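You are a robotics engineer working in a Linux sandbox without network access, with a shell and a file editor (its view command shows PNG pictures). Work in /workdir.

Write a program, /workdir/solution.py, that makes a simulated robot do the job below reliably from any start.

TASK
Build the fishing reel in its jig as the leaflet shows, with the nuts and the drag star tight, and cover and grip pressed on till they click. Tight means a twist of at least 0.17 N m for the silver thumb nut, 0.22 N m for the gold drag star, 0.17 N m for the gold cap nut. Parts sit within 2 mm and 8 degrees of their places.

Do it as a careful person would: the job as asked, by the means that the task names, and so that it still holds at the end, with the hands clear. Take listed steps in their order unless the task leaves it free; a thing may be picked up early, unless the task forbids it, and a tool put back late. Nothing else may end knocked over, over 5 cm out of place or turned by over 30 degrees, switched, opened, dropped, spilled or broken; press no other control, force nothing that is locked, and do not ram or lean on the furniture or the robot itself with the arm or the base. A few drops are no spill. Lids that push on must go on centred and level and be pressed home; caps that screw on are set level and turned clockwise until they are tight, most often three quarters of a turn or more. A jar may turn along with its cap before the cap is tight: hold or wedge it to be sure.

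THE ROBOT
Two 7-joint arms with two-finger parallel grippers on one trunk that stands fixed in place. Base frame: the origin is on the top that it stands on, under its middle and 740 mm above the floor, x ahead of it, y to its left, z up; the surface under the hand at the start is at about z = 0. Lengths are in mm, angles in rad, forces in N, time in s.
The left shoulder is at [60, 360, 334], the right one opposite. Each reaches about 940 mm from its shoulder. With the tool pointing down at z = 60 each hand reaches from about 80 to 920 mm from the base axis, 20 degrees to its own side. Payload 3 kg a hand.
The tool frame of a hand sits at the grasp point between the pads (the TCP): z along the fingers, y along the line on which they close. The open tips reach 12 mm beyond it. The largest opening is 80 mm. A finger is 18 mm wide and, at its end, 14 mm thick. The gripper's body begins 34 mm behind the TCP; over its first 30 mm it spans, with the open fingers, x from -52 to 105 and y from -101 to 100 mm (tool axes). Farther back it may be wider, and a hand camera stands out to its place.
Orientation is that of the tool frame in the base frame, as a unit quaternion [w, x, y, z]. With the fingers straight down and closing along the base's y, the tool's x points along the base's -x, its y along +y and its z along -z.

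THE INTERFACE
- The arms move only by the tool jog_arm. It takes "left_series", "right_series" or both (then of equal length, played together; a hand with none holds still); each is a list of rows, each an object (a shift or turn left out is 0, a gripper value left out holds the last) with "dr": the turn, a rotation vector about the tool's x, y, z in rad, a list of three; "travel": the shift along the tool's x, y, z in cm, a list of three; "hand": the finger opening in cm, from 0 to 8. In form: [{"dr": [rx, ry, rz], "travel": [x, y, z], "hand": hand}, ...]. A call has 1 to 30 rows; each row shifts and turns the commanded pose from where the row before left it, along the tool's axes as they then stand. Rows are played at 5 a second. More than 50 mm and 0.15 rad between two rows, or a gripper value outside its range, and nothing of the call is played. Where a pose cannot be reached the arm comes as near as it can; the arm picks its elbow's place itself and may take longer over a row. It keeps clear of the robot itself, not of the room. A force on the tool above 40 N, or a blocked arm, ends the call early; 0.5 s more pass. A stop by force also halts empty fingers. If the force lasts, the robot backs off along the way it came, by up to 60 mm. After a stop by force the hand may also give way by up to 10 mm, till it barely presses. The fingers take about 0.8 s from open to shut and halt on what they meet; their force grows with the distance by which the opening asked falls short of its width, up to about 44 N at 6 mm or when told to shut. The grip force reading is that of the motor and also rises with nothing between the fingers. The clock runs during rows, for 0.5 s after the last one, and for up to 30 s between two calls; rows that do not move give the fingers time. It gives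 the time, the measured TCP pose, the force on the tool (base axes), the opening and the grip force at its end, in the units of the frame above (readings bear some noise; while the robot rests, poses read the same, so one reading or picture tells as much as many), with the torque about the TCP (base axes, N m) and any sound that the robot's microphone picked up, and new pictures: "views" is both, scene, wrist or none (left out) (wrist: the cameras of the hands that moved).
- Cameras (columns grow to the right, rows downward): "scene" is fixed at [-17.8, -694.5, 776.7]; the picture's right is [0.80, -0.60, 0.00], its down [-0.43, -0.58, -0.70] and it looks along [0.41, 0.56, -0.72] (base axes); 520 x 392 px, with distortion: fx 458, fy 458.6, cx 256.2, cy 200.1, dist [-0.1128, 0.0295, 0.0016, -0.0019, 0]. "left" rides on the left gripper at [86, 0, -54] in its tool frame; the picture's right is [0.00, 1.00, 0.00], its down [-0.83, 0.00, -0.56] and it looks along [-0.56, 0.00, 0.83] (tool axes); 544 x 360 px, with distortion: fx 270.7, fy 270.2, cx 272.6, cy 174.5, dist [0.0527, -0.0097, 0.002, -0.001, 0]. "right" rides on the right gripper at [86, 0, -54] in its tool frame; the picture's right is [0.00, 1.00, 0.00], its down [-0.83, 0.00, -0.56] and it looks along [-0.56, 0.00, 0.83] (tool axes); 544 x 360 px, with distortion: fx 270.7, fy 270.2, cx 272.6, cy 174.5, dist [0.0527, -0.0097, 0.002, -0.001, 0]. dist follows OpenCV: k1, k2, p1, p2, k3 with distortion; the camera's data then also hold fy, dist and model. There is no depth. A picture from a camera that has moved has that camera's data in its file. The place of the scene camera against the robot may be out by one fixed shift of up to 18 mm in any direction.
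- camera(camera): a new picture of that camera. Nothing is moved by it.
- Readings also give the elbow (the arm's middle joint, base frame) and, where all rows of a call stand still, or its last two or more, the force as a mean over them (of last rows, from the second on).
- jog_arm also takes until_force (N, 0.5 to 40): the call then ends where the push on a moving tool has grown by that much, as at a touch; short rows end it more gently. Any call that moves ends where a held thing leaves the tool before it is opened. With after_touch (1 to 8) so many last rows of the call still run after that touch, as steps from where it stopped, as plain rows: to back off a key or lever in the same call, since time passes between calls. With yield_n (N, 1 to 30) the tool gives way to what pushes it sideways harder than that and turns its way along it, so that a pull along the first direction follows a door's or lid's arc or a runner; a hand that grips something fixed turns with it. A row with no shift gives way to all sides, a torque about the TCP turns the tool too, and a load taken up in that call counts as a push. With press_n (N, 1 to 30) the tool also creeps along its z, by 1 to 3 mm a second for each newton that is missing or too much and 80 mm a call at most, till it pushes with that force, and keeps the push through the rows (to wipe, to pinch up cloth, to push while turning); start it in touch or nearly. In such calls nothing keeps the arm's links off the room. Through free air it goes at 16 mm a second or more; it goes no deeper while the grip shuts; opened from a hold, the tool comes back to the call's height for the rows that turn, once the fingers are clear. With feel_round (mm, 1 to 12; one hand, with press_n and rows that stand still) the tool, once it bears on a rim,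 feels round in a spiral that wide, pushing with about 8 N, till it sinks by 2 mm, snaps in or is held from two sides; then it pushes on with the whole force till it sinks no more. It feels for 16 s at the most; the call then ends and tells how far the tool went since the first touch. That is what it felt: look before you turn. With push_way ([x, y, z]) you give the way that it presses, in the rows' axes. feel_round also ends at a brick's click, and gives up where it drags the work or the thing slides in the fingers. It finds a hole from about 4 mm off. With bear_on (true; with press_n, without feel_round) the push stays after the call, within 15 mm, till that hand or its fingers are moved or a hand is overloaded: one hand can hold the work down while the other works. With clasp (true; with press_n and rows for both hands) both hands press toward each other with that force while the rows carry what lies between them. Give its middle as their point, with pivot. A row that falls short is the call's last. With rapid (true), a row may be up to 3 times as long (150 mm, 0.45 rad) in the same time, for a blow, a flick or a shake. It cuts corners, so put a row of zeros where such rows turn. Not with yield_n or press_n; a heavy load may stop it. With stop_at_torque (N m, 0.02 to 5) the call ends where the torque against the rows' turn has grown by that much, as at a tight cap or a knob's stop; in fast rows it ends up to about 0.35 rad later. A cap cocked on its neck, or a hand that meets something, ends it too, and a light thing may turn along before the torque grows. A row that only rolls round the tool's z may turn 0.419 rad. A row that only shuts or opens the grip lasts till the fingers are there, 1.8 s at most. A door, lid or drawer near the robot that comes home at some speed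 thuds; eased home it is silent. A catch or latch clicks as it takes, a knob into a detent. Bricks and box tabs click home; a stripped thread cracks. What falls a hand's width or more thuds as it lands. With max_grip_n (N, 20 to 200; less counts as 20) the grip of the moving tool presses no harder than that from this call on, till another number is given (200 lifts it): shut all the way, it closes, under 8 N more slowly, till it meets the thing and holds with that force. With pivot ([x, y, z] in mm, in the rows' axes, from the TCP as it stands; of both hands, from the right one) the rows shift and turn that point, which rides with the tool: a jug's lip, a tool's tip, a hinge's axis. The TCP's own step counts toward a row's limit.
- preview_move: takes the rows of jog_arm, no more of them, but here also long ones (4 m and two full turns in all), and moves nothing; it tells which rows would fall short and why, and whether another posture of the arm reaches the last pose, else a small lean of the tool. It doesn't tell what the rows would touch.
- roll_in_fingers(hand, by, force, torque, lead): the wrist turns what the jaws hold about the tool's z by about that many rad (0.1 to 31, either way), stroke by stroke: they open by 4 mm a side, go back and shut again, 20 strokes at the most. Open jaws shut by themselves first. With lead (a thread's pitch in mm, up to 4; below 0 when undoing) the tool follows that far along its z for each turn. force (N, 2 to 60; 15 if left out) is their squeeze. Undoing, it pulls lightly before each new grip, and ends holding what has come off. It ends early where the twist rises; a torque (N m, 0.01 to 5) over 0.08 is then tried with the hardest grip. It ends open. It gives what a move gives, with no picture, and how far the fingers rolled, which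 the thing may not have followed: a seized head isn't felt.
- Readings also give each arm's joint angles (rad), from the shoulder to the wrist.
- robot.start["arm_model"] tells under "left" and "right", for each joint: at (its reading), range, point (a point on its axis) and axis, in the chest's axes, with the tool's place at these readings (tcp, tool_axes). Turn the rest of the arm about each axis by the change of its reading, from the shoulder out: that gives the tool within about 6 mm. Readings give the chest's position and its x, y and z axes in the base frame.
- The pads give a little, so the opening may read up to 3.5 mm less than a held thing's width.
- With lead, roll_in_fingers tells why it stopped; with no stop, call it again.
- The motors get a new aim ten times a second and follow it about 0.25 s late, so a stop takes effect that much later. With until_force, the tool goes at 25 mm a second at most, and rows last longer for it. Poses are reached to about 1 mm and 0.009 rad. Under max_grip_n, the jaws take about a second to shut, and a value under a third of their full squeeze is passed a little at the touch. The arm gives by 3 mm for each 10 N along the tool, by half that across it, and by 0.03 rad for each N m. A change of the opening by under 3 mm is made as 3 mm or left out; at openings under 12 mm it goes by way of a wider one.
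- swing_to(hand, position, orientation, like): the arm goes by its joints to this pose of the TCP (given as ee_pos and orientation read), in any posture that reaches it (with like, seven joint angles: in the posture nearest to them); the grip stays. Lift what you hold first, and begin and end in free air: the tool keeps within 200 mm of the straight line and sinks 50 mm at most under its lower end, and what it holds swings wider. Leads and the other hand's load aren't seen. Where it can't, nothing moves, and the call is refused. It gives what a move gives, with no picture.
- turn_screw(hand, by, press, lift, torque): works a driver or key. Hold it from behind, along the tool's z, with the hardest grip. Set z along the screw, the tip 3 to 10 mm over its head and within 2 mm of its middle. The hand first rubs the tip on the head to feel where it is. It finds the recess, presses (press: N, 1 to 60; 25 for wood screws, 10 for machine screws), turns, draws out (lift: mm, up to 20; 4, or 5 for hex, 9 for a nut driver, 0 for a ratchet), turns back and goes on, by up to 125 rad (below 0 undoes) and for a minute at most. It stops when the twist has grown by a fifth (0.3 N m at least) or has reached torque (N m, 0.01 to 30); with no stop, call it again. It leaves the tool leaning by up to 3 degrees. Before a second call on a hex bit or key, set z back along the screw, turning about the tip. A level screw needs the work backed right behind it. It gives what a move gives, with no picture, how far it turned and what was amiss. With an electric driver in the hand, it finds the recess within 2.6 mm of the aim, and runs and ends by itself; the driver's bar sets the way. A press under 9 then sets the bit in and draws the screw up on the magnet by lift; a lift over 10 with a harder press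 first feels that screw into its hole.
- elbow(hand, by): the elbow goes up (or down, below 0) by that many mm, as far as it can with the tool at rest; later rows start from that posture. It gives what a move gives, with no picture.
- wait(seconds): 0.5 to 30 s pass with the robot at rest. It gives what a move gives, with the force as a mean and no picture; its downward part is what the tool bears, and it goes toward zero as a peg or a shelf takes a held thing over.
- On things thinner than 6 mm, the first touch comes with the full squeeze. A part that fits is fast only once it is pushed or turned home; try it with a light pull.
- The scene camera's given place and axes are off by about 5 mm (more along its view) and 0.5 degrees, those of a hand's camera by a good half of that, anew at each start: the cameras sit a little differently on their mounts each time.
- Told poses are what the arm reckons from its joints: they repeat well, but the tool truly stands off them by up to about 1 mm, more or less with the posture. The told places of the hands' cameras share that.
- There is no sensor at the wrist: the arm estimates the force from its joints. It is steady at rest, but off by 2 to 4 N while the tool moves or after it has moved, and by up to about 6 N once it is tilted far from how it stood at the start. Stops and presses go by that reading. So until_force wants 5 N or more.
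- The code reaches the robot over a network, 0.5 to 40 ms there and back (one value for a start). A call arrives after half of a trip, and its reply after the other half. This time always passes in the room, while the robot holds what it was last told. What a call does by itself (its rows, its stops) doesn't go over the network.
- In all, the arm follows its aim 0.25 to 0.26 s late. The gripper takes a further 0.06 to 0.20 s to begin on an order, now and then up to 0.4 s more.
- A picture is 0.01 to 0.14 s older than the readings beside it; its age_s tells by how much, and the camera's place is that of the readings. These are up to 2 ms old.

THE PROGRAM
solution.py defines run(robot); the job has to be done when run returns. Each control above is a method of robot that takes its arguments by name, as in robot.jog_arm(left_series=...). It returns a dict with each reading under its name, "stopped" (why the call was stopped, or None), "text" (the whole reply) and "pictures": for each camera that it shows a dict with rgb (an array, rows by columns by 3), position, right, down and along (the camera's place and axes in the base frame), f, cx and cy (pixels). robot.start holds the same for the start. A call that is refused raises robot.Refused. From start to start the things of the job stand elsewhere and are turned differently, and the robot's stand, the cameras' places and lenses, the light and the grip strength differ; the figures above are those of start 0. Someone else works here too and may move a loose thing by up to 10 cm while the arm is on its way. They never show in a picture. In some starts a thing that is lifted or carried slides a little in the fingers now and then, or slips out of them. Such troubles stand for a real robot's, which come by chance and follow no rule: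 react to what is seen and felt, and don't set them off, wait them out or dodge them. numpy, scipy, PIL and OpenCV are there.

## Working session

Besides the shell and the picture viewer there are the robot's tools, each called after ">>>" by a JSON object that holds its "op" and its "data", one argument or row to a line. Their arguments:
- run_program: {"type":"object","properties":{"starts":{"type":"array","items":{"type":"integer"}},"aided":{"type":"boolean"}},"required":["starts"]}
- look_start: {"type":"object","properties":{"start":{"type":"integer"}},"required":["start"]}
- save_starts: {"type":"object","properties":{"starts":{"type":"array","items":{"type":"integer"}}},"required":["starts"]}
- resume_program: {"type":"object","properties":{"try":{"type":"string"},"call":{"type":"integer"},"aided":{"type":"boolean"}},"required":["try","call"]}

Start 0 reads:
time_s: 0.0
left_ee_pos: [588.6, -33.5, 290.8]
left_orientation: [0.0, 0.0, 1.0, 0.0]
left_contact_force: [0.0, 0.0, 0.0]
left_torque: [0.0, 0.0, 0.0]
left_finger_gap: 80.0
left_finger_force: 0.1
left_joint angles: [0.562, 0.372, 0.091, 1.67, -0.037, 1.101, 0.661]
left_elbow: [218.0, 252.1, 599.1]
right_ee_pos: [434.9, -476.4, 341.1]
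right_orientation: [0.002, 0.0, 1.0, 0.0]
right_contact_force: [0.0, 0.0, 0.0]
right_torque: [0.0, 0.0, 0.0]
right_finger_gap: 80.0
right_finger_force: 0.1
right_joint angles: [-0.302, -0.487, 0.002, 2.538, 0.002, 1.089, -0.302]
right_elbow: [-11.0, -337.9, 652.2]
chest position: [-0.3, -0.1, 333.9]
chest axes: [[1.0, 0.0004, 0.0], [-0.0004, 1.0, 0.0], [0.0, 0.0, 1.0]]
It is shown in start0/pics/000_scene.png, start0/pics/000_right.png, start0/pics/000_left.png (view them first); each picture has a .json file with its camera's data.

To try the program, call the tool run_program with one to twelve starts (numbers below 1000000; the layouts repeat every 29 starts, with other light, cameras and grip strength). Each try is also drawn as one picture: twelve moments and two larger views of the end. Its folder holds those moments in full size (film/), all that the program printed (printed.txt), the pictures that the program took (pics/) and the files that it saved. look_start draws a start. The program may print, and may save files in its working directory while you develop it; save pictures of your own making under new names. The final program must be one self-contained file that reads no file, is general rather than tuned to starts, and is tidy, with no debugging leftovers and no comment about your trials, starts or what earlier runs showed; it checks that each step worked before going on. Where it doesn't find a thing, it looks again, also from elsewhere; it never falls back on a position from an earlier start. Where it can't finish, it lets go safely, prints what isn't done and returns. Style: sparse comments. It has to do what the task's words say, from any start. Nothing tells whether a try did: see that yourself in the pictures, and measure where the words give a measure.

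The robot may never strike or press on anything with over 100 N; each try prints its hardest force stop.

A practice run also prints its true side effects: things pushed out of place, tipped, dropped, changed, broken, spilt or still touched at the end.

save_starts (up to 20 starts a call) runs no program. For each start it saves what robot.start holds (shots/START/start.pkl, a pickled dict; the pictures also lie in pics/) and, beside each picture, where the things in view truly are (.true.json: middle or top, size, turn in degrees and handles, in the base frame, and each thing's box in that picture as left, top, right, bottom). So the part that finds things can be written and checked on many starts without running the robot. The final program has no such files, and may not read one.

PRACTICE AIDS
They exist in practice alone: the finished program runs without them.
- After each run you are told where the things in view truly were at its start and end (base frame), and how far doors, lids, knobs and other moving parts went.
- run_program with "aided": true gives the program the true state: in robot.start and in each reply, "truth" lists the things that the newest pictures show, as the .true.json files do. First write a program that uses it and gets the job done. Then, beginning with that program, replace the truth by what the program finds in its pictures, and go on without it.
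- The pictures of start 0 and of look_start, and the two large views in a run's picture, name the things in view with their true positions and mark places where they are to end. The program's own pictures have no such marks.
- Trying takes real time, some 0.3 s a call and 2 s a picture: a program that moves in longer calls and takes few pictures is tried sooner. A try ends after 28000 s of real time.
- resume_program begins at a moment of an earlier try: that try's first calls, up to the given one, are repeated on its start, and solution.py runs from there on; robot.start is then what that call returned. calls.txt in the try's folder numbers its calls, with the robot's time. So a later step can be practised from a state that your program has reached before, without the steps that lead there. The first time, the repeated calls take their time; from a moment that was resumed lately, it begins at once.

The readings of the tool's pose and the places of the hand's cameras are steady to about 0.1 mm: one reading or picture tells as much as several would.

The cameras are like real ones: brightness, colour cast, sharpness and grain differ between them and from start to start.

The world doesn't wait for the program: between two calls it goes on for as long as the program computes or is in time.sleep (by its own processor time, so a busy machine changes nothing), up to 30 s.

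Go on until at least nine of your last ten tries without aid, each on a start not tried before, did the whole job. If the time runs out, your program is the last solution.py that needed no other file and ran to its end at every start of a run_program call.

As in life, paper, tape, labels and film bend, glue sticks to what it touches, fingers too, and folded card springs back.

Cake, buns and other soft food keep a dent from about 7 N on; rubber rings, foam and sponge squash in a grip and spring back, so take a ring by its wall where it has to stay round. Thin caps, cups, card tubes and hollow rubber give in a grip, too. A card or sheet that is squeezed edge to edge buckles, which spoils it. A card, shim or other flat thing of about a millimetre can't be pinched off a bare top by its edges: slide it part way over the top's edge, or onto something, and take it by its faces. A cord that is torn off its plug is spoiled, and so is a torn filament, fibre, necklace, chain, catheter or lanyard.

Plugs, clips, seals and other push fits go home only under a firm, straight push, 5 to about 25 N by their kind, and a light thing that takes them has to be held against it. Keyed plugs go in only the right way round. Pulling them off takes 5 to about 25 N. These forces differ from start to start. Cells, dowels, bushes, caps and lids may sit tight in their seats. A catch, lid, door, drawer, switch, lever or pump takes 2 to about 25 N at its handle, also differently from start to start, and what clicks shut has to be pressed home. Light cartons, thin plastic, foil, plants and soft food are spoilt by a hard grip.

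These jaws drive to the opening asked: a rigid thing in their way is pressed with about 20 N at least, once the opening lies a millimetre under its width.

```bash
cd /workdir; ls -laR . | head -50; for f in start0/pics/*.json; do echo $f; cat $f; echo; done; nproc; free -g; python3 -V
```

```text
.:
total 16
drwxr-xr-x  4 agent agent 4096 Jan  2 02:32 .
drwxr-xr-x 22 root  root  4096 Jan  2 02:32 ..
drwxr-xr-x  2 agent agent 4096 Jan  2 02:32 pics
drwxr-xr-x  3 agent agent 4096 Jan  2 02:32 start0

./pics:
total 8
drwxr-xr-x 2 agent agent 4096 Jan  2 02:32 .
drwxr-xr-x 4 agent agent 4096 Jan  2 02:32 ..

./start0:
total 12
drwxr-xr-x 3 agent agent 4096 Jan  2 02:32 .
drwxr-xr-x 4 agent agent 4096 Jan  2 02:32 ..
drwxr-xr-x 2 agent agent 4096 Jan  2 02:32 pics

./start0/pics:
total 788
drwxr-xr-x 2 agent agent   4096 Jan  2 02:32 .
drwxr-xr-x 3 agent agent   4096 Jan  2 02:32 ..
-rw-r--r-- 1 agent agent    266 Jan  1  1970 000_left.json
-rw-r--r-- 1 agent agent 249407 Jan  1  1970 000_left.png
-rw-r--r-- 1 agent agent    270 Jan  1  1970 000_right.json
-rw-r--r-- 1 agent agent 229676 Jan  1  1970 000_right.png
-rw-r--r-- 1 agent agent    273 Jan  1  1970 000_scene.json
-rw-r--r-- 1 agent agent 300611 Jan  1  1970 000_scene.png
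start0/pics/000_left.json
{"position": [502.8, -33.1, 344.7], "right": [0.0007, 1.0, 0.0006], "down": [0.8265, -0.0009, 0.5629], "along": [0.5629, 0.0, -0.8265], "f": 270.7, "cx": 272.6, "cy": 174.5, "fy": 270.2, "dist": [0.0527, -0.0097, 0.002, -0.001, 0], "model": "radial", "age_s": 0.042}
start0/pics/000_right.json
{"position": [348.3, -476.7, 394.8], "right": [0.0001, 1.0, 0.0005], "down": [0.8249, -0.0004, 0.5653], "along": [0.5653, 0.0003, -0.8249], "f": 270.7, "cx": 272.6, "cy": 174.5, "fy": 270.2, "dist": [0.0527, -0.0097, 0.002, -0.001, 0], "model": "radial", "age_s": 0.013}
start0/pics/000_scene.json
{"position": [-17.8, -694.5, 776.7], "right": [0.8034, -0.5954, 0.0], "down": [-0.4276, -0.577, -0.6959], "along": [0.4143, 0.5591, -0.7182], "f": 458.0, "cx": 256.2, "cy": 200.1, "fy": 458.6, "dist": [-0.1128, 0.0295, 0.0016, -0.0019, 0], "model": "radial", "age_s": 0.02}
2
               total        used        free      shared  buff/cache   available
Mem:               3           0           3           0           0           3
Swap:              0           0           0
Python 3.13.15
```

View /workdir/start0/pics/000_scene.png

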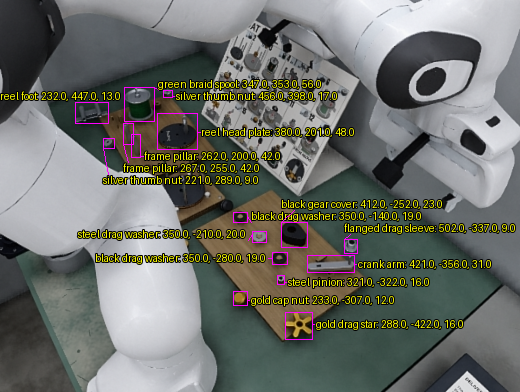

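View /workdir/start0/pics/000_right.png

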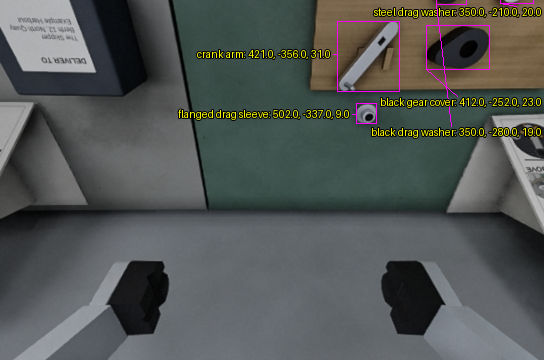

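View /workdir/start0/pics/000_left.png

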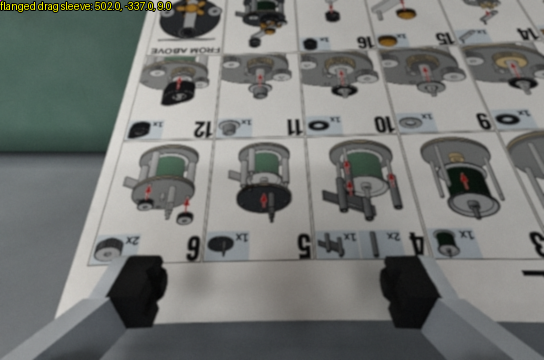

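>>> {"op": "save_starts", "data": {
  "starts": [0,1,2,3,4,5,6,7]
}}

```text
shots/0: start.pkl, pics/000_scene.true.json, pics/000_right.true.json, pics/000_left.true.json
shots/1: start.pkl, pics/000_scene.true.json, pics/000_right.true.json, pics/000_left.true.json
shots/2: start.pkl, pics/000_scene.true.json, pics/000_right.true.json, pics/000_left.true.json
shots/3: start.pkl, pics/000_scene.true.json, pics/000_right.true.json, pics/000_left.true.json
shots/4: start.pkl, pics/000_scene.true.json, pics/000_right.true.json, pics/000_left.true.json
shots/5: start.pkl, pics/000_scene.true.json, pics/000_right.true.json, pics/000_left.true.json
shots/6: start.pkl, pics/000_scene.true.json, pics/000_right.true.json, pics/000_left.true.json
shots/7: start.pkl, pics/000_scene.true.json, pics/000_right.true.json, pics/000_left.true.json
```

>>> {"op": "look_start", "data": {
  "start": 1
}}

```text
time_s: 0.0
left_ee_pos: [619.5, 275.7, 329.6]
left_orientation: [0.0, 0.0, 1.0, 0.0]
left_contact_force: [0.0, 0.0, 0.0]
left_torque: [0.0, 0.0, 0.0]
left_finger_gap: 80.0
left_finger_force: 0.2
left_joint angles: [0.087, 0.058, 0.065, 2.005, -0.003, 1.08, 0.152]
left_elbow: [159.1, 346.0, 645.0]
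right_ee_pos: [530.1, -315.1, 302.1]
right_orientation: [0.0, 0.0, 1.0, 0.0]
right_contact_force: [0.0, 0.0, 0.0]
right_torque: [0.0, 0.0, 0.0]
right_finger_gap: 80.0
right_finger_force: 0.0
right_joint angles: [0.028, -0.19, 0.065, 2.365, 0.014, 0.965, 0.084]
right_elbow: [80.8, -354.2, 660.1]
chest position: [-0.1, -0.0, 334.0]
chest axes: [[1.0, 0.0, 0.0], [0.0, 1.0, 0.0], [0.0, 0.0, 1.0]]
pictures: runs/002_start1/pics/000_scene.png, runs/002_start1/pics/000_right.png, runs/002_start1/pics/000_left.png
```

```bash
cd /workdir; cat shots/0/pics/000_scene.true.json; echo; cat shots/0/pics/000_right.true.json; echo; cat shots/0/pics/000_left.true.json; python3 -c "
import pickle
s=pickle.load(open('shots/0/start.pkl','rb'))
for k,v in s.items():
    if k=='pictures':
        for c,p in v.items(): print(c,{a:(b if a!='rgb' else b.shape) for a,b in p.items()})
    else: print(k,':',v)
"; pip list 2>/dev/null
```

```text
{"time_s": 0.0, "things": [{"name": "green braid spool", "centre": [347.0, 353.0, 56.0], "size": [71.0, 71.0, 92.0], "yaw": 180.0, "tilt": 0, "foot_top_z": [10.0, 102.0], "box": [124, 87, 154, 121]}, {"name": "reel foot", "centre": [232.0, 447.0, 13.0], "size": [92.0, 26.0, 64.0], "yaw": 167.0, "tilt": 90, "foot_top_z": [0.0, 26.0], "box": [75, 102, 108, 123]}, {"name": "frame pillar", "centre": [267.0, 255.0, 42.0], "size": [13.0, 13.0, 64.0], "yaw": -95.0, "tilt": 0, "foot_top_z": [10.0, 74.0], "box": [123, 123, 133, 144]}, {"name": "frame pillar", "centre": [262.0, 200.0, 42.0], "size": [13.0, 13.0, 64.0], "yaw": -95.0, "tilt": 0, "foot_top_z": [10.0, 74.0], "box": [131, 134, 140, 157]}, {"name": "reel head plate", "centre": [380.0, 201.0, 48.0], "size": [104.0, 104.0, 75.0], "yaw": 68.0, "tilt": 0, "foot_top_z": [10.0, 85.0], "box": [157, 113, 197, 149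]}, {"name": "steel pinion", "centre": [321.0, -322.0, 16.0], "size": [14.0, 14.0, 12.0], "yaw": 83.0, "tilt": 0, "foot_top_z": [10.0, 22.0], "box": [277, 275, 284, 284]}, {"name": "black drag washer", "centre": [350.0, -140.0, 19.0], "size": [30.0, 30.0, 3.0], "yaw": -90.0, "tilt": 0, "foot_top_z": [18.0, 21.0], "box": [233, 212, 247, 222]}, {"name": "steel drag washer", "centre": [350.0, -210.0, 20.0], "size": [30.0, 30.0, 3.0], "yaw": -90.0, "tilt": 0, "foot_top_z": [18.0, 21.0], "box": [252, 231, 266, 242]}, {"name": "black drag washer", "centre": [350.0, -280.0, 19.0], "size": [30.0, 30.0, 3.0], "yaw": -90.0, "tilt": 0, "foot_top_z": [18.0, 21.0], "box": [272, 252, 287, 264]}, {"name": "flanged drag sleeve", "centre": [502.0, -337.0, 9.0], "size": [30.0, 30.0, 17.0], "yaw": 18.0, "tilt": 0, "foot_top_z": [0.0, 17.0], "box": [344, 239, 357, 253]}, {"name": "crank arm", "centre": [421.0, -356.0, 31.0], "size": [18.0, 95.0, 30.0], "yaw": -129.0, "tilt": 12, "foot_top_z": [9.0, 54.0], "box": [307, 255, 354, 272]}, {"name": "silver thumb nut", "centre": [221.0, 289.0, 9.0], "size": [25.0, 25.0, 14.0], "yaw": 52.0, "tilt": 22, "foot_top_z": [-4.0, 22.0], "box": [103, 138, 114, 148]}, {"name": "silver thumb nut", "centre": [456.0, 398.0, 17.0], "size": [25.0, 25.0, 14.0], "yaw": 108.0, "tilt": 0, "foot_top_z": [10.0, 24.0], "box": [163, 90, 172, 97]}, {"name": "black gear cover", "centre": [412.0, -252.0, 23.0], "size": [43.0, 58.0, 25.0], "yaw": -164.0, "tilt": 0, "foot_top_z": [10.0, 35.0], "box": [281, 222, 307, 247]}, {"name": "gold drag star", "centre": [288.0, -422.0, 16.0], "size": [50.0, 52.0, 12.0], "yaw": -4.0, "tilt": 0, "foot_top_z": [10.0, 22.0], "box": [285, 312, 312, 339]}, {"name": "gold cap nut", "centre": [233.0, -307.0, 12.0], "size": [25.0, 25.0, 14.0],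 "yaw": -104.0, "tilt": 26, "foot_top_z": [-2.0, 25.0], "box": [233, 291, 247, 305]}]}
{"time_s": 0.0, "things": [{"name": "green braid spool", "centre": [347.0, 353.0, 56.0], "size": [71.0, 71.0, 92.0], "yaw": 180.0, "tilt": 0, "foot_top_z": [10.0, 102.0]}, {"name": "reel foot", "centre": [232.0, 447.0, 13.0], "size": [92.0, 26.0, 64.0], "yaw": 167.0, "tilt": 90, "foot_top_z": [0.0, 26.0]}, {"name": "frame pillar", "centre": [267.0, 255.0, 42.0], "size": [13.0, 13.0, 64.0], "yaw": -95.0, "tilt": 0, "foot_top_z": [10.0, 74.0]}, {"name": "frame pillar", "centre": [262.0, 200.0, 42.0], "size": [13.0, 13.0, 64.0], "yaw": -95.0, "tilt": 0, "foot_top_z": [10.0, 74.0]}, {"name": "reel head plate", "centre": [380.0, 201.0, 48.0], "size": [104.0, 104.0, 75.0], "yaw": 68.0, "tilt": 0, "foot_top_z": [10.0, 85.0]}, {"name": "steel pinion", "centre": [321.0, -322.0, 16.0], "size": [14.0, 14.0, 12.0], "yaw": 83.0, "tilt": 0, "foot_top_z": [10.0, 22.0]}, {"name": "black drag washer", "centre": [350.0, -140.0, 19.0], "size": [30.0, 30.0, 3.0], "yaw": -90.0, "tilt": 0, "foot_top_z": [18.0, 21.0]}, {"name": "steel drag washer", "centre": [350.0, -210.0, 20.0], "size": [30.0, 30.0, 3.0], "yaw": -90.0, "tilt": 0, "foot_top_z": [18.0, 21.0], "box": [500, -16, 533, 3]}, {"name": "black drag washer", "centre": [350.0, -280.0, 19.0], "size": [30.0, 30.0, 3.0], "yaw": -90.0, "tilt": 0, "foot_top_z": [18.0, 21.0], "box": [436, -14, 466, 4]}, {"name": "flanged drag sleeve", "centre": [502.0, -337.0, 9.0], "size": [30.0, 30.0, 17.0], "yaw": 18.0, "tilt": 0, "foot_top_z": [0.0, 17.0], "box": [356, 103, 376, 123]}, {"name": "crank arm", "centre": [421.0, -356.0, 31.0], "size": [18.0, 95.0, 30.0], "yaw": -129.0, "tilt": 12, "foot_top_z": [9.0, 54.0], "box": [337, 21, 399, 91]}, {"name": "silver thumb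 nut", "centre": [221.0, 289.0, 9.0], "size": [25.0, 25.0, 14.0], "yaw": 52.0, "tilt": 22, "foot_top_z": [-4.0, 22.0]}, {"name": "silver thumb nut", "centre": [456.0, 398.0, 17.0], "size": [25.0, 25.0, 14.0], "yaw": 108.0, "tilt": 0, "foot_top_z": [10.0, 24.0]}, {"name": "black gear cover", "centre": [412.0, -252.0, 23.0], "size": [43.0, 58.0, 25.0], "yaw": -164.0, "tilt": 0, "foot_top_z": [10.0, 35.0], "box": [426, 25, 489, 69]}, {"name": "gold drag star", "centre": [288.0, -422.0, 16.0], "size": [50.0, 52.0, 12.0], "yaw": -4.0, "tilt": 0, "foot_top_z": [10.0, 22.0]}, {"name": "gold cap nut", "centre": [233.0, -307.0, 12.0], "size": [25.0, 25.0, 14.0], "yaw": -104.0, "tilt": 26, "foot_top_z": [-2.0, 25.0]}]}
{"time_s": 0.0, "things": [{"name": "green braid spool", "centre": [347.0, 353.0, 56.0], "size": [71.0, 71.0, 92.0], "yaw": 180.0, "tilt": 0, "foot_top_z": [10.0, 102.0]}, {"name": "reel foot", "centre": [232.0, 447.0, 13.0], "size": [92.0, 26.0, 64.0], "yaw": 167.0, "tilt": 90, "foot_top_z": [0.0, 26.0]}, {"name": "frame pillar", "centre": [267.0, 255.0, 42.0], "size": [13.0, 13.0, 64.0], "yaw": -95.0, "tilt": 0, "foot_top_z": [10.0, 74.0]}, {"name": "frame pillar", "centre": [262.0, 200.0, 42.0], "size": [13.0, 13.0, 64.0], "yaw": -95.0, "tilt": 0, "foot_top_z": [10.0, 74.0]}, {"name": "reel head plate", "centre": [380.0, 201.0, 48.0], "size": [104.0, 104.0, 75.0], "yaw": 68.0, "tilt": 0, "foot_top_z": [10.0, 85.0]}, {"name": "steel pinion", "centre": [321.0, -322.0, 16.0], "size": [14.0, 14.0, 12.0], "yaw": 83.0, "tilt": 0, "foot_top_z": [10.0, 22.0]}, {"name": "black drag washer", "centre": [350.0, -140.0, 19.0], "size": [30.0, 30.0, 3.0], "yaw": -90.0, "tilt": 0, "foot_top_z": [18.0, 21.0]}, {"name": "steel drag washer", "centre": [350.0, -210.0, 20.0], "size":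 [30.0, 30.0, 3.0], "yaw": -90.0, "tilt": 0, "foot_top_z": [18.0, 21.0]}, {"name": "black drag washer", "centre": [350.0, -280.0, 19.0], "size": [30.0, 30.0, 3.0], "yaw": -90.0, "tilt": 0, "foot_top_z": [18.0, 21.0]}, {"name": "flanged drag sleeve", "centre": [502.0, -337.0, 9.0], "size": [30.0, 30.0, 17.0], "yaw": 18.0, "tilt": 0, "foot_top_z": [0.0, 17.0], "box": [-21, -18, -13, -1]}, {"name": "crank arm", "centre": [421.0, -356.0, 31.0], "size": [18.0, 95.0, 30.0], "yaw": -129.0, "tilt": 12, "foot_top_z": [9.0, 54.0]}, {"name": "silver thumb nut", "centre": [221.0, 289.0, 9.0], "size": [25.0, 25.0, 14.0], "yaw": 52.0, "tilt": 22, "foot_top_z": [-4.0, 22.0]}, {"name": "silver thumb nut", "centre": [456.0, 398.0, 17.0], "size": [25.0, 25.0, 14.0], "yaw": 108.0, "tilt": 0, "foot_top_z": [10.0, 24.0]}, {"name": "black gear cover", "centre": [412.0, -252.0, 23.0], "size": [43.0, 58.0, 25.0], "yaw": -164.0, "tilt": 0, "foot_top_z": [10.0, 35.0]}, {"name": "gold drag star", "centre": [288.0, -422.0, 16.0], "size": [50.0, 52.0, 12.0], "yaw": -4.0, "tilt": 0, "foot_top_z": [10.0, 22.0]}, {"name": "gold cap nut", "centre": [233.0, -307.0, 12.0], "size": [25.0, 25.0, 14.0], "yaw": -104.0, "tilt": 26, "foot_top_z": [-2.0, 25.0]}]}stopped : None
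text : time_s: 0.0
left_ee_pos: [588.6, -33.5, 290.8]
left_orientation: [0.0, 0.0, 1.0, 0.0]
left_contact_force: [0.0, 0.0, 0.0]
left_torque: [0.0, 0.0, 0.0]
left_finger_gap: 80.0
left_finger_force: 0.1
left_joint angles: [0.562, 0.372, 0.091, 1.67, -0.037, 1.101, 0.661]
left_elbow: [218.0, 252.1, 599.1]
right_ee_pos: [434.9, -476.4, 341.1]
right_orientation: [0.002, 0.0, 1.0, 0.0]
right_contact_force: [0.0, 0.0, 0.0]
right_torque: [0.0, 0.0, 0.0]
right_finger_gap: 80.0
right_finger_force: 0.1
right_joint angles: [-0.302, -0.487, 0.002, 2.538, 0.002, 1.089, -0.302]
right_elbow: [-11.0, -337.9, 652.2]
chest position: [-0.3, -0.1, 333.9]
chest axes: [[1.0, 0.0004, 0.0], [-0.0004, 1.0, 0.0], [0.0, 0.0, 1.0]]
time_s : 0.0
left_ee_pos : [588.6, -33.5, 290.8]
left_orientation : [0.0, 0.0, 1.0, 0.0]
left_contact_force : [0.0, 0.0, 0.0]
left_torque : [0.0, 0.0, 0.0]
left_finger_gap : 80.0
left_finger_force : 0.1
left_joint angles : [0.562, 0.372, 0.091, 1.67, -0.037, 1.101, 0.661]
left_elbow : [218.0, 252.1, 599.1]
right_ee_pos : [434.9, -476.4, 341.1]
right_orientation : [0.002, 0.0, 1.0, 0.0]
right_contact_force : [0.0, 0.0, 0.0]
right_torque : [0.0, 0.0, 0.0]
right_finger_gap : 80.0
right_finger_force : 0.1
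right_joint angles : [-0.302, -0.487, 0.002, 2.538, 0.002, 1.089, -0.302]
right_elbow : [-11.0, -337.9, 652.2]
chest position : [-0.3, -0.1, 333.9]
chest axes : [[1.0, 0.0004, 0.0], [-0.0004, 1.0, 0.0], [0.0, 0.0, 1.0]]
scene {'position': array([ -17.8, -694.5,  776.7]), 'right': array([ 0.8034, -0.5954,  0.    ]), 'down': array([-0.4276, -0.577 , -0.6959]), 'along': array([ 0.4143,  0.5591, -0.7182]), 'f': 458.0, 'cx': 256.2, 'cy': 200.1, 'fy': 458.6, 'dist': array([-0.1128,  0.0295,  0.0016, -0.0019,  0.    ]), 'model': 'radial', 'age_s': 0.02, 'rgb': (392, 520, 3)}
right {'position': array([ 348.3, -476.7,  394.8]), 'right': array([1.e-04, 1.e+00, 5.e-04]), 'down': array([ 8.249e-01, -4.000e-04,  5.653e-01]), 'along': array([ 5.653e-01,  3.000e-04, -8.249e-01]), 'f': 270.7, 'cx': 272.6, 'cy': 174.5, 'fy': 270.2, 'dist': array([ 0.0527, -0.0097,  0.002 , -0.001 ,  0.    ]), 'model': 'radial', 'age_s': 0.013, 'rgb': (360, 544, 3)}
left {'position': array([502.8, -33.1, 344.7]), 'right': array([7.e-04, 1.e+00, 6.e-04]), 'down': array([ 0.8265, -0.0009,  0.5629]), 'along': array([ 0.5629,  0.    , -0.8265]), 'f': 270.7, 'cx': 272.6, 'cy': 174.5, 'fy': 270.2, 'dist': array([ 0.0527, -0.0097,  0.002 , -0.001 ,  0.    ]), 'model': 'radial', 'age_s': 0.042, 'rgb': (360, 544, 3)}
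arm_model : {'left': {'at': [0.56112, 0.37228, 0.09111, 1.6708, -0.03735, 1.1006, 0.66235], 'range': [[-2.86234, 2.86234], [-1.72788, 1.72788], [-2.86234, 2.86234], [0.10472, 3.03687], [-2.86234, 2.86234], [-0.57596, 3.12414], [-3.64774, 2.07694]], 'point': [[60.0, 360.0, 0.0], [60.0, 360.0, 0.0], [157.3, 298.8, 294.4], [218.1, 251.7, 264.5], [519.2, 20.5, 163.9], [519.2, 20.5, 163.9], [588.6, -33.6, 56.8]], 'axis': [[0.0, 0.0, -1.0], [0.5322, 0.8466, 0.0], [-0.308, 0.1936, -0.9315], [0.6017, 0.798, -0.0331], [-0.7025, 0.5485, 0.4534], [0.6155, 0.7881, 0.0001], [0.0003, -0.0004, 1.0]], 'slides': [False, False, False, False, False, False, False], 'tcp': [588.5, -33.6, -43.2], 'tool_axes': [[-1.0, 0.0007, 0.0003], [0.0007, 1.0, 0.0004], [-0.0003, 0.0004, -1.0]]}, 'right': {'at': [-0.30281, -0.48695, 0.00122, 2.53736, 0.00192, 1.08874, -0.30264], 'range': [[-2.86234, 2.86234], [-1.72788, 1.72788], [-2.86234, 2.86234], [0.10472, 3.03687], [-2.86234, 2.86234], [-0.57596, 3.12414], [-3.64774, 2.07694]], 'point': [[60.0, -360.0, 0.0], [60.0, -360.0, 0.0], [-81.1, -315.9, 279.3], [-11.5, -337.6, 317.9], [350.1, -450.2, 213.9], [350.1, -450.2, 213.9], [434.4, -476.3, 107.1]], 'axis': [[0.0, 0.0, 1.0], [0.2982, 0.9545, 0.0], [-0.4466, 0.1395, 0.8838], [0.2971, 0.9548, -0.0006], [0.847, -0.2639, -0.4614], [0.298, 0.9546, 0.0011], [0.0028, 0.0003, -1.0]], 'slides': [False, False, False, False, False, False, False], 'tcp': [434.7, -476.3, 7.1], 'tool_axes': [[-1.0, -0.0001, -0.0028], [-0.0001, 1.0, 0.0003], [0.0028, 0.0003, -1.0]]}}
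```

View /workdir/runs/002_start1/pics/000_scene.png

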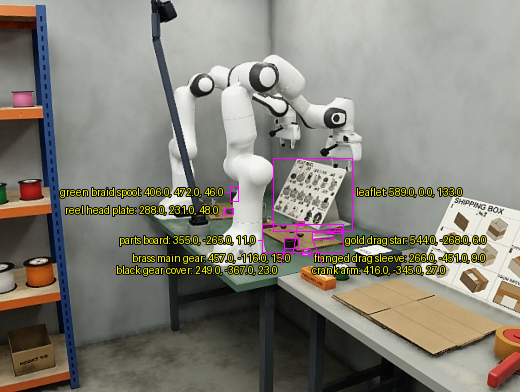

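```bash
cd /workdir; ls shots/1/pics; cat runs/002_start1/pics/000_scene.json; echo; python3 -c "
import pickle, numpy as np, cv2
ims=[]
for i in range(8):
    s=pickle.load(open(f'shots/{i}/start.pkl','rb'))
    p=s['pictures']['scene']
    print(i,p['position'],p['along'],p['f'],p['rgb'].shape, s['pictures']['left']['rgb'].shape, s['pictures']['left']['f'], s['left_ee_pos'], s['right_ee_pos'], s['chest position'])
    ims.append(cv2.resize(p['rgb'],(520,392)))
m=np.vstack([np.hstack(ims[:4]),np.hstack(ims[4:])])
cv2.imwrite('/tmp/m.png',m[:,:,::-1])
"
```

```text
000_left.json
000_left.png
000_left.true.json
000_right.json
000_right.png
000_right.true.json
000_scene.json
000_scene.png
000_scene.true.json
{"position": [-710.7, -1917.5, 610.7], "right": [0.8877, -0.4603, 0.0], "down": [-0.1006, -0.1939, -0.9758], "along": [0.4492, 0.8663, -0.2185], "f": 478.2, "cx": 256.2, "cy": 200.1, "fy": 478.8, "dist": [-0.1128, 0.0295, 0.0016, -0.0019, 0], "model": "radial", "age_s": 0.098}
0 [ -17.8 -694.5  776.7] [ 0.4143  0.5591 -0.7182] 458.0 (392, 520, 3) (360, 544, 3) 270.7 [588.6, -33.5, 290.8] [434.9, -476.4, 341.1] [-0.3, -0.1, 333.9]
1 [ -710.7 -1917.5   610.7] [ 0.4492  0.8663 -0.2185] 478.2 (392, 520, 3) (360, 544, 3) 270.7 [619.5, 275.7, 329.6] [530.1, -315.1, 302.1] [-0.1, -0.0, 334.0]
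2 [ -91.7    1.9 1096.7] [ 0.3635 -0.0124 -0.9315] 478.2 (392, 520, 3) (360, 544, 3) 270.7 [531.8, 141.9, 303.4] [445.0, -295.1, 325.3] [0.2, -0.1, 334.0]
3 [ -80.  -980.4  927.1] [ 0.3662  0.6759 -0.6396] 478.2 (392, 520, 3) (360, 544, 3) 270.7 [547.4, 117.2, 283.6] [446.9, -410.2, 303.5] [0.0, 0.1, 334.0]
4 [   7.8  -56.7 1115.4] [ 0.2613  0.0696 -0.9627] 422.7 (392, 520, 3) (360, 544, 3) 270.7 [601.4, 189.5, 296.6] [514.0, -225.6, 307.0] [-0.1, -0.1, 333.9]
5 [  52.5 -836.6  586.5] [ 0.3946  0.7486 -0.5328] 432.2 (392, 520, 3) (360, 544, 3) 270.7 [623.8, 133.3, 274.2] [574.3, -385.6, 308.4] [-0.2, 0.1, 334.0]
6 [  -1.4  -66.  1087.6] [ 0.2603  0.1145 -0.9587] 446.2 (392, 520, 3) (360, 544, 3) 270.7 [503.2, 171.9, 345.5] [485.8, -262.5, 325.0] [-0.1, -0.2, 334.0]
7 [ -28.8 -112.5 1096. ] [ 0.3544  0.0964 -0.9301] 453.2 (392, 520, 3) (360, 544, 3) 270.7 [603.7, 141.2, 259.7] [539.4, -439.1, 284.9] [0.1, -0.0, 334.0]
```

View /tmp/m.png

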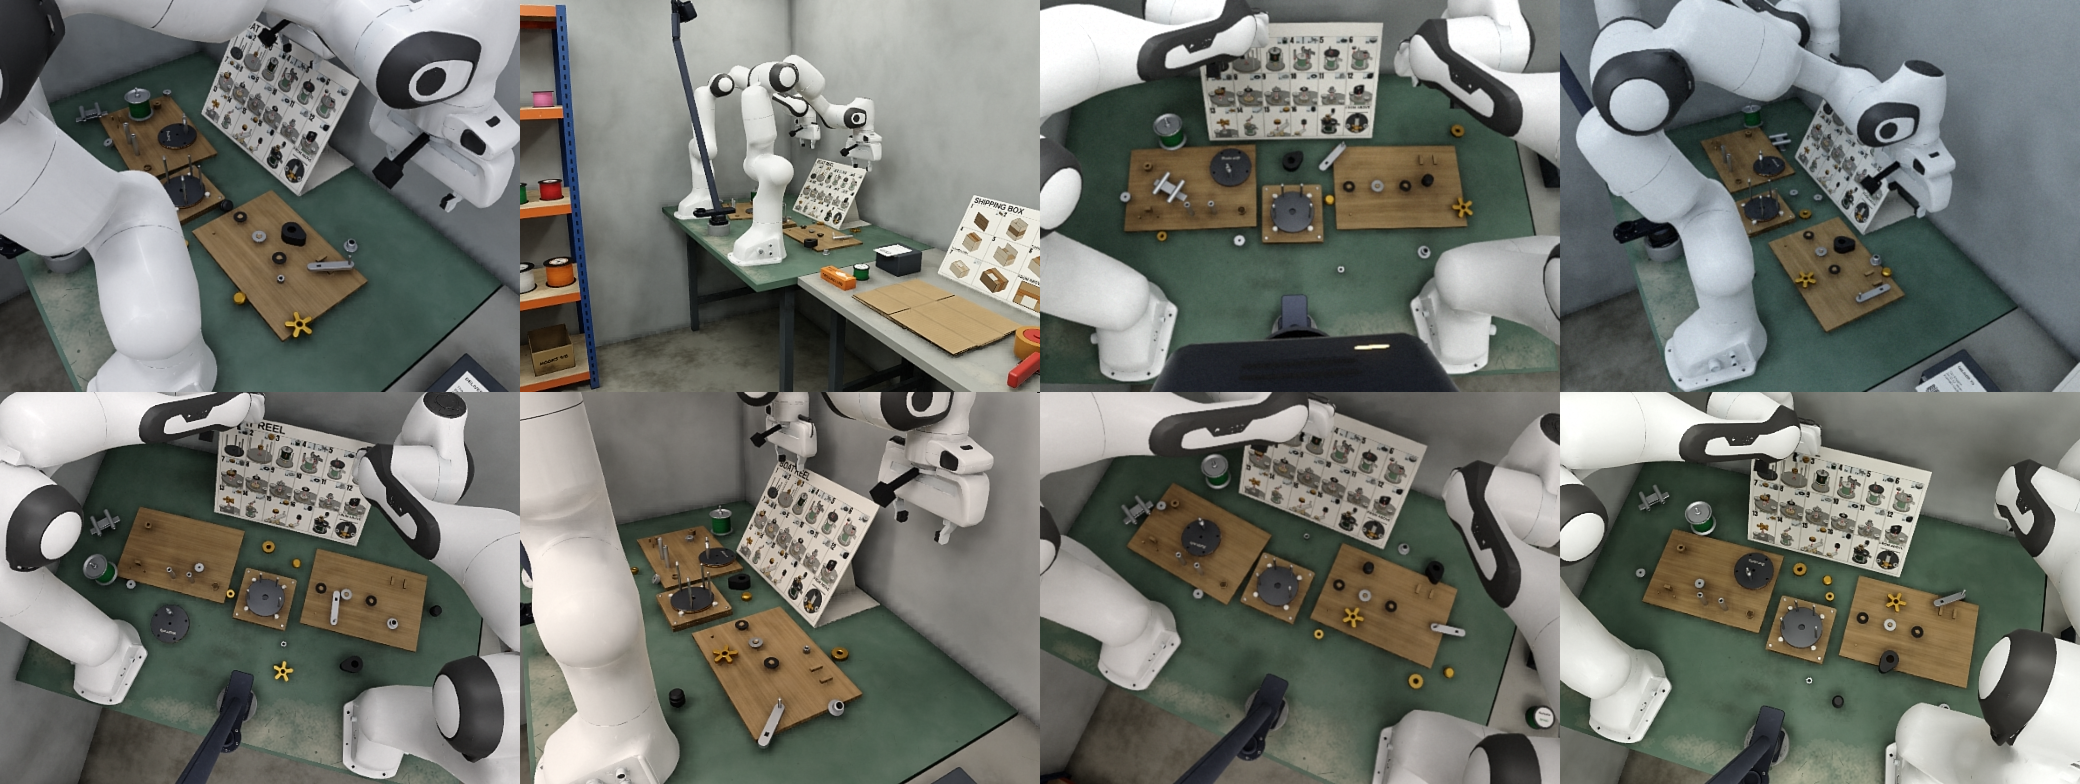

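```bash
cd /workdir; cat > /tmp/tab.py <<'E'
import json,sys,glob
for i in map(int,sys.argv[1:]):
    seen={}
    for f in sorted(glob.glob(f'shots/{i}/pics/*.true.json')):
        for t in json.load(open(f))['things']:
            t.pop('box',None)
            seen[(t['name'],tuple(t.get('centre',t.get('top',[]))))]=t
    print('--- start',i)
    for k in sorted(seen):
        t=seen[k]; print('  ',t['name'],t.get('centre'),t['size'],t['yaw'],t['tilt'],t['foot_top_z'],{a:b for a,b in t.items() if a not in('name','centre','size','yaw','tilt','foot_top_z')} or '')
E
python3 /tmp/tab.py 2 4 6; python3 -c "
import numpy, scipy, cv2, PIL; print(numpy.__version__, scipy.__version__, cv2.__version__, PIL.__version__)"; python3 -m pip list 2>/dev/null | head -30; which gcc g++ cc
```

```text
--- start 2
   black drag washer [350.0, -280.0, 19.0] [30.0, 30.0, 3.0] -90.0 0 [18.0, 21.0] 
   black drag washer [350.0, -140.0, 19.0] [30.0, 30.0, 3.0] -90.0 0 [18.0, 21.0] 
   black gear cover [426.0, -5.0, 13.0] [43.0, 58.0, 25.0] -144.0 0 [0.0, 25.0] 
   brass main gear [510.0, -441.0, 5.0] [34.0, 34.0, 10.0] 46.0 0 [0.0, 10.0] 
   brass spool bush [233.0, 311.0, 8.0] [22.0, 22.0, 16.0] -142.0 0 [0.0, 16.0] 
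   crank arm [433.0, -104.0, 25.0] [18.0, 95.0, 30.0] -133.0 0 [10.0, 40.0] 
   flanged drag sleeve [185.0, -312.0, 9.0] [30.0, 30.0, 17.0] 101.0 0 [0.0, 17.0] 
   frame pillar [290.0, 242.0, 42.0] [13.0, 13.0, 64.0] -89.0 0 [10.0, 74.0] 
   frame pillar [291.0, 187.0, 42.0] [13.0, 13.0, 64.0] -89.0 0 [10.0, 74.0] 
   green braid spool [503.0, 306.0, 46.0] [71.0, 71.0, 92.0] -27.0 9 [-7.0, 100.0] 
   reel foot [352.0, 301.0, 23.0] [92.0, 26.0, 64.0] 59.0 90 [10.0, 36.0] 
   reel head plate [409.0, 152.0, 48.0] [104.0, 104.0, 75.0] -89.0 0 [10.0, 85.0] 
   silver thumb nut [220.0, 126.0, 7.0] [25.0, 25.0, 14.0] -68.0 0 [0.0, 14.0] 
   silver thumb nut [332.0, 407.0, 17.0] [25.0, 25.0, 14.0] 109.0 0 [10.0, 24.0] 
   steel drag washer [350.0, -210.0, 20.0] [30.0, 30.0, 3.0] -90.0 0 [18.0, 21.0] 
   steel pinion [146.0, -110.0, 6.0] [14.0, 14.0, 12.0] 53.0 0 [0.0, 12.0] 
--- start 4
   black drag washer [350.0, -280.0, 19.0] [30.0, 30.0, 3.0] -90.0 0 [18.0, 21.0] 
   black drag washer [350.0, -140.0, 19.0] [30.0, 30.0, 3.0] -90.0 0 [18.0, 21.0] 
   black gear cover [169.0, -262.0, 13.0] [43.0, 58.0, 25.0] 22.0 0 [0.0, 25.0] 
   brass main gear [435.0, 28.0, 5.0] [34.0, 34.0, 10.0] -8.0 0 [0.0, 10.0] 
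   brass spool bush [274.0, 95.0, 9.0] [22.0, 22.0, 16.0] -25.0 12 [-2.0, 20.0] 
   crank arm [307.0, -189.0, 25.0] [18.0, 95.0, 30.0] 96.0 0 [10.0, 40.0] 
   flanged drag sleeve [304.0, -349.0, 19.0] [30.0, 30.0, 17.0] -113.0 0 [10.0, 27.0] 
   frame pillar [283.0, 205.0, 42.0] [13.0, 13.0, 64.0] -90.0 0 [10.0, 74.0] 
   frame pillar [283.0, 260.0, 42.0] [13.0, 13.0, 64.0] -90.0 0 [10.0, 74.0] 
   gold drag star [111.0, -92.0, 6.0] [50.0, 52.0, 12.0] 3.0 0 [0.0, 12.0] 
   green braid spool [244.0, 456.0, 47.0] [71.0, 71.0, 92.0] -1.0 10 [-6.0, 99.0] 
   reel foot [386.0, 508.0, 13.0] [92.0, 26.0, 64.0] -47.0 90 [0.0, 26.0] 
   reel head plate [155.0, 230.0, 38.0] [104.0, 104.0, 75.0] 94.0 0 [0.0, 75.0] 
   silver thumb nut [232.0, 368.0, 7.0] [25.0, 25.0, 14.0] 159.0 0 [0.0, 14.0] 
   silver thumb nut [323.0, 196.0, 17.0] [25.0, 25.0, 14.0] -14.0 0 [10.0, 24.0] 
   steel drag washer [350.0, -211.0, 20.0] [30.0, 30.0, 3.0] -90.0 0 [18.0, 21.0] 
--- start 6
   black drag washer [350.0, -180.0, 19.0] [30.0, 30.0, 3.0] -90.0 0 [18.0, 21.0] 
   black drag washer [350.0, -40.0, 19.0] [30.0, 30.0, 3.0] -90.0 0 [18.0, 21.0] 
   black gear cover [479.0, -255.0, 19.0] [43.0, 58.0, 25.0] 110.0 15 [-2.0, 40.0] 
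   brass main gear [202.0, -301.0, 5.0] [34.0, 34.0, 10.0] 163.0 0 [0.0, 10.0] 
   brass spool bush [215.0, -41.0, 8.0] [22.0, 22.0, 16.0] 73.0 0 [0.0, 16.0] 
   crank arm [351.0, -335.0, 23.0] [18.0, 95.0, 30.0] 14.0 11 [0.0, 47.0] 
   flanged drag sleeve [516.0, -160.0, 9.0] [30.0, 30.0, 17.0] -33.0 0 [0.0, 17.0] 
   frame pillar [243.0, 295.0, 42.0] [13.0, 13.0, 64.0] -97.0 0 [10.0, 74.0] 
   frame pillar [249.0, 349.0, 42.0] [13.0, 13.0, 64.0] -97.0 0 [10.0, 74.0] 
   green braid spool [513.0, 384.0, 46.0] [71.0, 71.0, 92.0] 76.0 0 [0.0, 92.0] 
   reel foot [332.0, 541.0, 13.0] [92.0, 26.0, 64.0] 153.0 90 [0.0, 26.0] 
   reel head plate [329.0, 340.0, 48.0] [104.0, 104.0, 75.0] 96.0 0 [10.0, 85.0] 
   silver thumb nut [190.0, 278.0, 7.0] [25.0, 25.0, 14.0] -112.0 0 [0.0, 14.0] 
   silver thumb nut [368.0, 480.0, 17.0] [25.0, 25.0, 14.0] 113.0 0 [10.0, 24.0] 
   steel drag washer [350.0, -110.0, 20.0] [30.0, 30.0, 3.0] -90.0 0 [18.0, 21.0] 
   steel pinion [444.0, 88.0, 6.0] [14.0, 14.0, 12.0] 148.0 0 [0.0, 12.0] 
2.3.5 1.16.1 4.12.0 12.3.0which: no gcc in (/usr/local/sbin:/usr/local/bin:/usr/sbin:/usr/bin:/sbin:/bin)
which: no g++ in (/usr/local/sbin:/usr/local/bin:/usr/sbin:/usr/bin:/sbin:/bin)
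which: no cc in (/usr/local/sbin:/usr/local/bin:/usr/sbin:/usr/bin:/sbin:/bin)
```

```bash
cd /workdir; python3 /tmp/tab.py 1 3 5 7 | grep -v washer; cat runs/002_start1/pics/*.json | head -c 1500; ls -R runs | head -20
```

```text
--- start 1
   black gear cover [249.0, -367.0, 23.0] [43.0, 58.0, 25.0] -95.0 0 [10.0, 35.0] 
   brass main gear [457.0, -116.0, 15.0] [34.0, 34.0, 10.0] -71.0 0 [10.0, 20.0] 
   crank arm [416.0, -345.0, 27.0] [18.0, 95.0, 30.0] 80.0 28 [10.0, 45.0] 
   flanged drag sleeve [266.0, -451.0, 9.0] [30.0, 30.0, 17.0] -165.0 0 [0.0, 17.0] 
   gold drag star [544.0, -268.0, 6.0] [50.0, 52.0, 12.0] -130.0 0 [0.0, 12.0] 
   green braid spool [406.0, 472.0, 46.0] [71.0, 71.0, 92.0] 4.0 0 [0.0, 92.0] 
   leaflet [589.0, 0.0, 133.0] [420.0, 193.0, 265.0] -90.0 0 [0.0, 265.0] 
   parts board [355.0, -265.0, 11.0] [320.0, 220.0, 22.0] -90.0 0 [0.0, 22.0] 
   reel head plate [288.0, 231.0, 48.0] [104.0, 104.0, 75.0] 122.0 0 [10.0, 85.0] 
   steel pinion [456.0, -59.0, 6.0] [14.0, 14.0, 12.0] 94.0 0 [0.0, 12.0] 
--- start 3
   black gear cover [418.0, -235.0, 23.0] [43.0, 58.0, 25.0] -121.0 0 [10.0, 35.0] 
   brass main gear [392.0, -62.0, 5.0] [34.0, 34.0, 10.0] 161.0 0 [0.0, 10.0] 
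   crank arm [400.0, -403.0, 25.0] [18.0, 95.0, 30.0] 89.0 0 [10.0, 40.0] 
   flanged drag sleeve [465.0, -315.0, 19.0] [30.0, 30.0, 17.0] -174.0 0 [10.0, 27.0] 
   frame pillar [275.0, 231.0, 42.0] [13.0, 13.0, 64.0] -91.0 0 [10.0, 74.0] 
   frame pillar [276.0, 286.0, 42.0] [13.0, 13.0, 64.0] -91.0 0 [10.0, 74.0] 
   gold cap nut [465.0, -363.0, 17.0] [25.0, 25.0, 14.0] 25.0 0 [10.0, 24.0] 
   gold drag star [278.0, -290.0, 16.0] [50.0, 52.0, 12.0] -50.0 0 [10.0, 22.0] 
   green braid spool [453.0, 479.0, 47.0] [71.0, 71.0, 92.0] 141.0 10 [-7.0, 100.0] 
   reel foot [486.0, 313.0, 13.0] [92.0, 26.0, 64.0] 80.0 90 [0.0, 26.0] 
   reel head plate [391.0, 191.0, 48.0] [104.0, 104.0, 75.0] -91.0 0 [10.0, 85.0] 
   silver thumb nut [403.0, 35.0, 7.0] [25.0, 25.0, 14.0] 162.0 0 [0.0, 14.0] 
   silver thumb nut [456.0, -20.0, 7.0] [25.0, 25.0, 14.0] -27.0 0 [0.0, 14.0] 
--- start 5
   black gear cover [422.0, 36.0, 13.0] [43.0, 58.0, 25.0] 74.0 0 [0.0, 25.0] 
   brass main gear [493.0, -311.0, 5.0] [34.0, 34.0, 10.0] -104.0 0 [0.0, 10.0] 
   brass spool bush [195.0, 231.0, 8.0] [22.0, 22.0, 16.0] 30.0 0 [0.0, 16.0] 
   crank arm [281.0, -413.0, 25.0] [18.0, 95.0, 30.0] -48.0 0 [10.0, 40.0] 
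   flanged drag sleeve [402.0, -433.0, 15.0] [30.0, 30.0, 17.0] 142.0 32 [-4.0, 34.0] 
   frame pillar [283.0, 205.0, 42.0] [13.0, 13.0, 64.0] -90.0 0 [10.0, 74.0] 
   frame pillar [283.0, 260.0, 42.0] [13.0, 13.0, 64.0] -90.0 0 [10.0, 74.0] 
   gold drag star [280.0, -212.0, 16.0] [50.0, 52.0, 12.0] 58.0 0 [10.0, 22.0] 
   green braid spool [506.0, 364.0, 46.0] [71.0, 71.0, 92.0] 97.0 0 [0.0, 92.0] 
   reel head plate [420.0, 185.0, 48.0] [104.0, 104.0, 75.0] -91.0 0 [10.0, 85.0] 
   silver thumb nut [237.0, 153.0, 11.0] [25.0, 25.0, 14.0] -116.0 55 [-7.0, 30.0] 
   silver thumb nut [388.0, 333.0, 17.0] [25.0, 25.0, 14.0] -18.0 0 [10.0, 24.0] 
   steel pinion [433.0, -277.0, 16.0] [14.0, 14.0, 12.0] 94.0 0 [10.0, 22.0] 
--- start 7
   black gear cover [255.0, -224.0, 23.0] [43.0, 58.0, 25.0] 68.0 0 [10.0, 35.0] 
   brass main gear [441.0, 49.0, 5.0] [34.0, 34.0, 10.0] 92.0 0 [0.0, 10.0] 
   brass spool bush [386.0, -46.0, 8.0] [22.0, 22.0, 16.0] -147.0 0 [0.0, 16.0] 
   crank arm [460.0, -345.0, 27.0] [18.0, 95.0, 30.0] -143.0 14 [4.0, 50.0] 
   flanged drag sleeve [182.0, -382.0, 9.0] [30.0, 30.0, 17.0] -152.0 0 [0.0, 17.0] 
   frame pillar [286.0, 201.0, 42.0] [13.0, 13.0, 64.0] -90.0 0 [10.0, 74.0] 
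   frame pillar [286.0, 256.0, 42.0] [13.0, 13.0, 64.0] -90.0 0 [10.0, 74.0] 
   green braid spool [505.0, 345.0, 46.0] [71.0, 71.0, 92.0] 7.0 0 [0.0, 92.0] 
   reel foot [542.0, 513.0, 13.0] [92.0, 26.0, 64.0] -44.0 90 [0.0, 26.0] 
   reel head plate [403.0, 162.0, 48.0] [104.0, 104.0, 75.0] -90.0 0 [10.0, 85.0] 
   silver thumb nut [321.0, 454.0, 7.0] [25.0, 25.0, 14.0] -177.0 0 [0.0, 14.0] 
   silver thumb nut [330.0, 286.0, 17.0] [25.0, 25.0, 14.0] 47.0 0 [10.0, 24.0] 
   steel pinion [166.0, -52.0, 6.0] [14.0, 14.0, 12.0] 78.0 0 [0.0, 12.0] 
{"position": [533.9, 275.8, 383.5], "right": [-0.0019, 1.0, -0.0011], "down": [0.8263, 0.0022, 0.5632], "along": [0.5632, 0.0002, -0.8263], "f": 270.7, "cx": 272.6, "cy": 174.5, "fy": 270.2, "dist": [0.0527, -0.0097, 0.002, -0.001, 0], "model": "radial", "age_s": 0.121}{"position": [443.7, -315.8, 356.0], "right": [-0.0016, 1.0, -0.0014], "down": [0.8264, 0.0021, 0.563], "along": [0.563, -0.0003, -0.8264], "f": 270.7, "cx": 272.6, "cy": 174.5, "fy": 270.2, "dist": [0.0527, -0.0097, 0.002, -0.001, 0], "model": "radial", "age_s": 0.094}{"position": [-710.7, -1917.5, 610.7], "right": [0.8877, -0.4603, 0.0], "down": [-0.1006, -0.1939, -0.9758], "along": [0.4492, 0.8663, -0.2185], "f": 478.2, "cx": 256.2, "cy": 200.1, "fy": 478.8, "dist": [-0.1128, 0.0295, 0.0016, -0.0019, 0], "model": "radial", "age_s": 0.098}runs:
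002_start1

runs/002_start1:
pics

runs/002_start1/pics:
000_left.json
000_left.png
000_right.json
000_right.png
000_scene.json
000_scene.png
```

```bash
mkdir -p /workdir/dev; cd /workdir; cat > dev/lib0.py <<'E'
import numpy as np, pickle, cv2, time
from scipy.spatial.transform import Rotation as Rot
DOWN = np.array([[-1.,0,0],[0,1,0],[0,0,-1]])
def Rz(a): return Rot.from_rotvec([0,0,a]).as_matrix()
def Ry(a): return Rot.from_rotvec([0,a,0]).as_matrix()
def Rx(a): return Rot.from_rotvec([a,0,0]).as_matrix()
def q2R(q): return Rot.from_quat([q[1],q[2],q[3],q[0]]).as_matrix()
CAM = np.array([86.,0,-54])
class Bot:
    def __init__(s, robot):
        s.r=robot; s.last=dict(robot.start); s.shots=[]
    def pose(s,h): return np.array(s.last[h+'_ee_pos']), q2R(s.last[h+'_orientation'])
    def call(s,name,**k):
        o=getattr(s.r,name)(**k); s.last.update(o); return o
    def rows(s,p0,R0,p1,R1,step=45,astep=0.14,hand=None):
        rv=Rot.from_matrix(R0.T@R1).as_rotvec()
        n=int(max(1,np.ceil(np.linalg.norm(p1-p0)/step),np.ceil(np.linalg.norm(rv)/astep)))
        out=[];R=R0
        for i in range(n):
            row={'dr':list(rv/n),'travel':list(R.T@(p1-p0)/n/10)}
            if hand is not None: row['hand']=hand/10
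            out.append(row); R=R@Rot.from_rotvec(rv/n).as_matrix()
        return out
    def move(s,h,p,R=None,step=45,hand=None,**k):
        p0,R0=s.pose(h); R=R0 if R is None else R
        rows=s.rows(p0,R0,np.array(p,float),R,step=step,hand=hand)
        while rows:
            o=s.call('jog_arm',**{h+'_series':rows[:30]},**k); rows=rows[30:]
            if o['stopped']: print('stopped',o['stopped']); break
        p1,R1=s.pose(h)
        print(h,'to',np.round(p,1),'err',np.round(p1-p,2),np.round(Rot.from_matrix(R1@R.T).as_rotvec(),4),'F',o[h+'_contact_force'],'t',o['time_s'],'q',o[h+'_joint angles'])
        return o
    def snap(s,cam,tag=''):
        o=s.call('camera',camera=cam)
        p=dict(o['pictures'][cam]); p['tag']=tag; p['cam']=cam; p['truth']=o.get('truth')
        if cam!='scene': p['pose']=s.pose(cam)
        s.shots.append(p); return p
    def save(s): pickle.dump(s.shots,open('shots.pkl','wb'))
E
cat > dev/e1.py <<'E'
def run(robot):
    b=Bot(robot)
    print([m for m in dir(robot) if not m.startswith('_')])
    o=b.move('right',[400,-420,330],DOWN)
    print(o['text'])
    b.move('left',[450,150,400],DOWN)
    R=Ry(-np.radians(29))@DOWN
    print(R)
    b.move('left',[380,0,300],R)
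    b.snap('left','far')
    n=np.array([-0.89,0,0.45]); up=np.array([0.45,0,0.89]); c=np.array([560,0,133.])
    for v,ys in ((85,(130,0,-130)),(0,(-130,0,130)),(-70,(130,0,-130))):
        for y in ys:
            cam=c+up*v+n*160+[0,y,0]
            b.move('left',cam-R@CAM,R)
            b.snap('left','leaf')
    b.move('left',[300,0,300],R)
    b.move('left',[400,0,300],DOWN)
    b.snap('left','jig')
    b.save()
    print(b.last['text'])
E
cat dev/lib0.py dev/e1.py > solution.py
```

```text
(no output)
```

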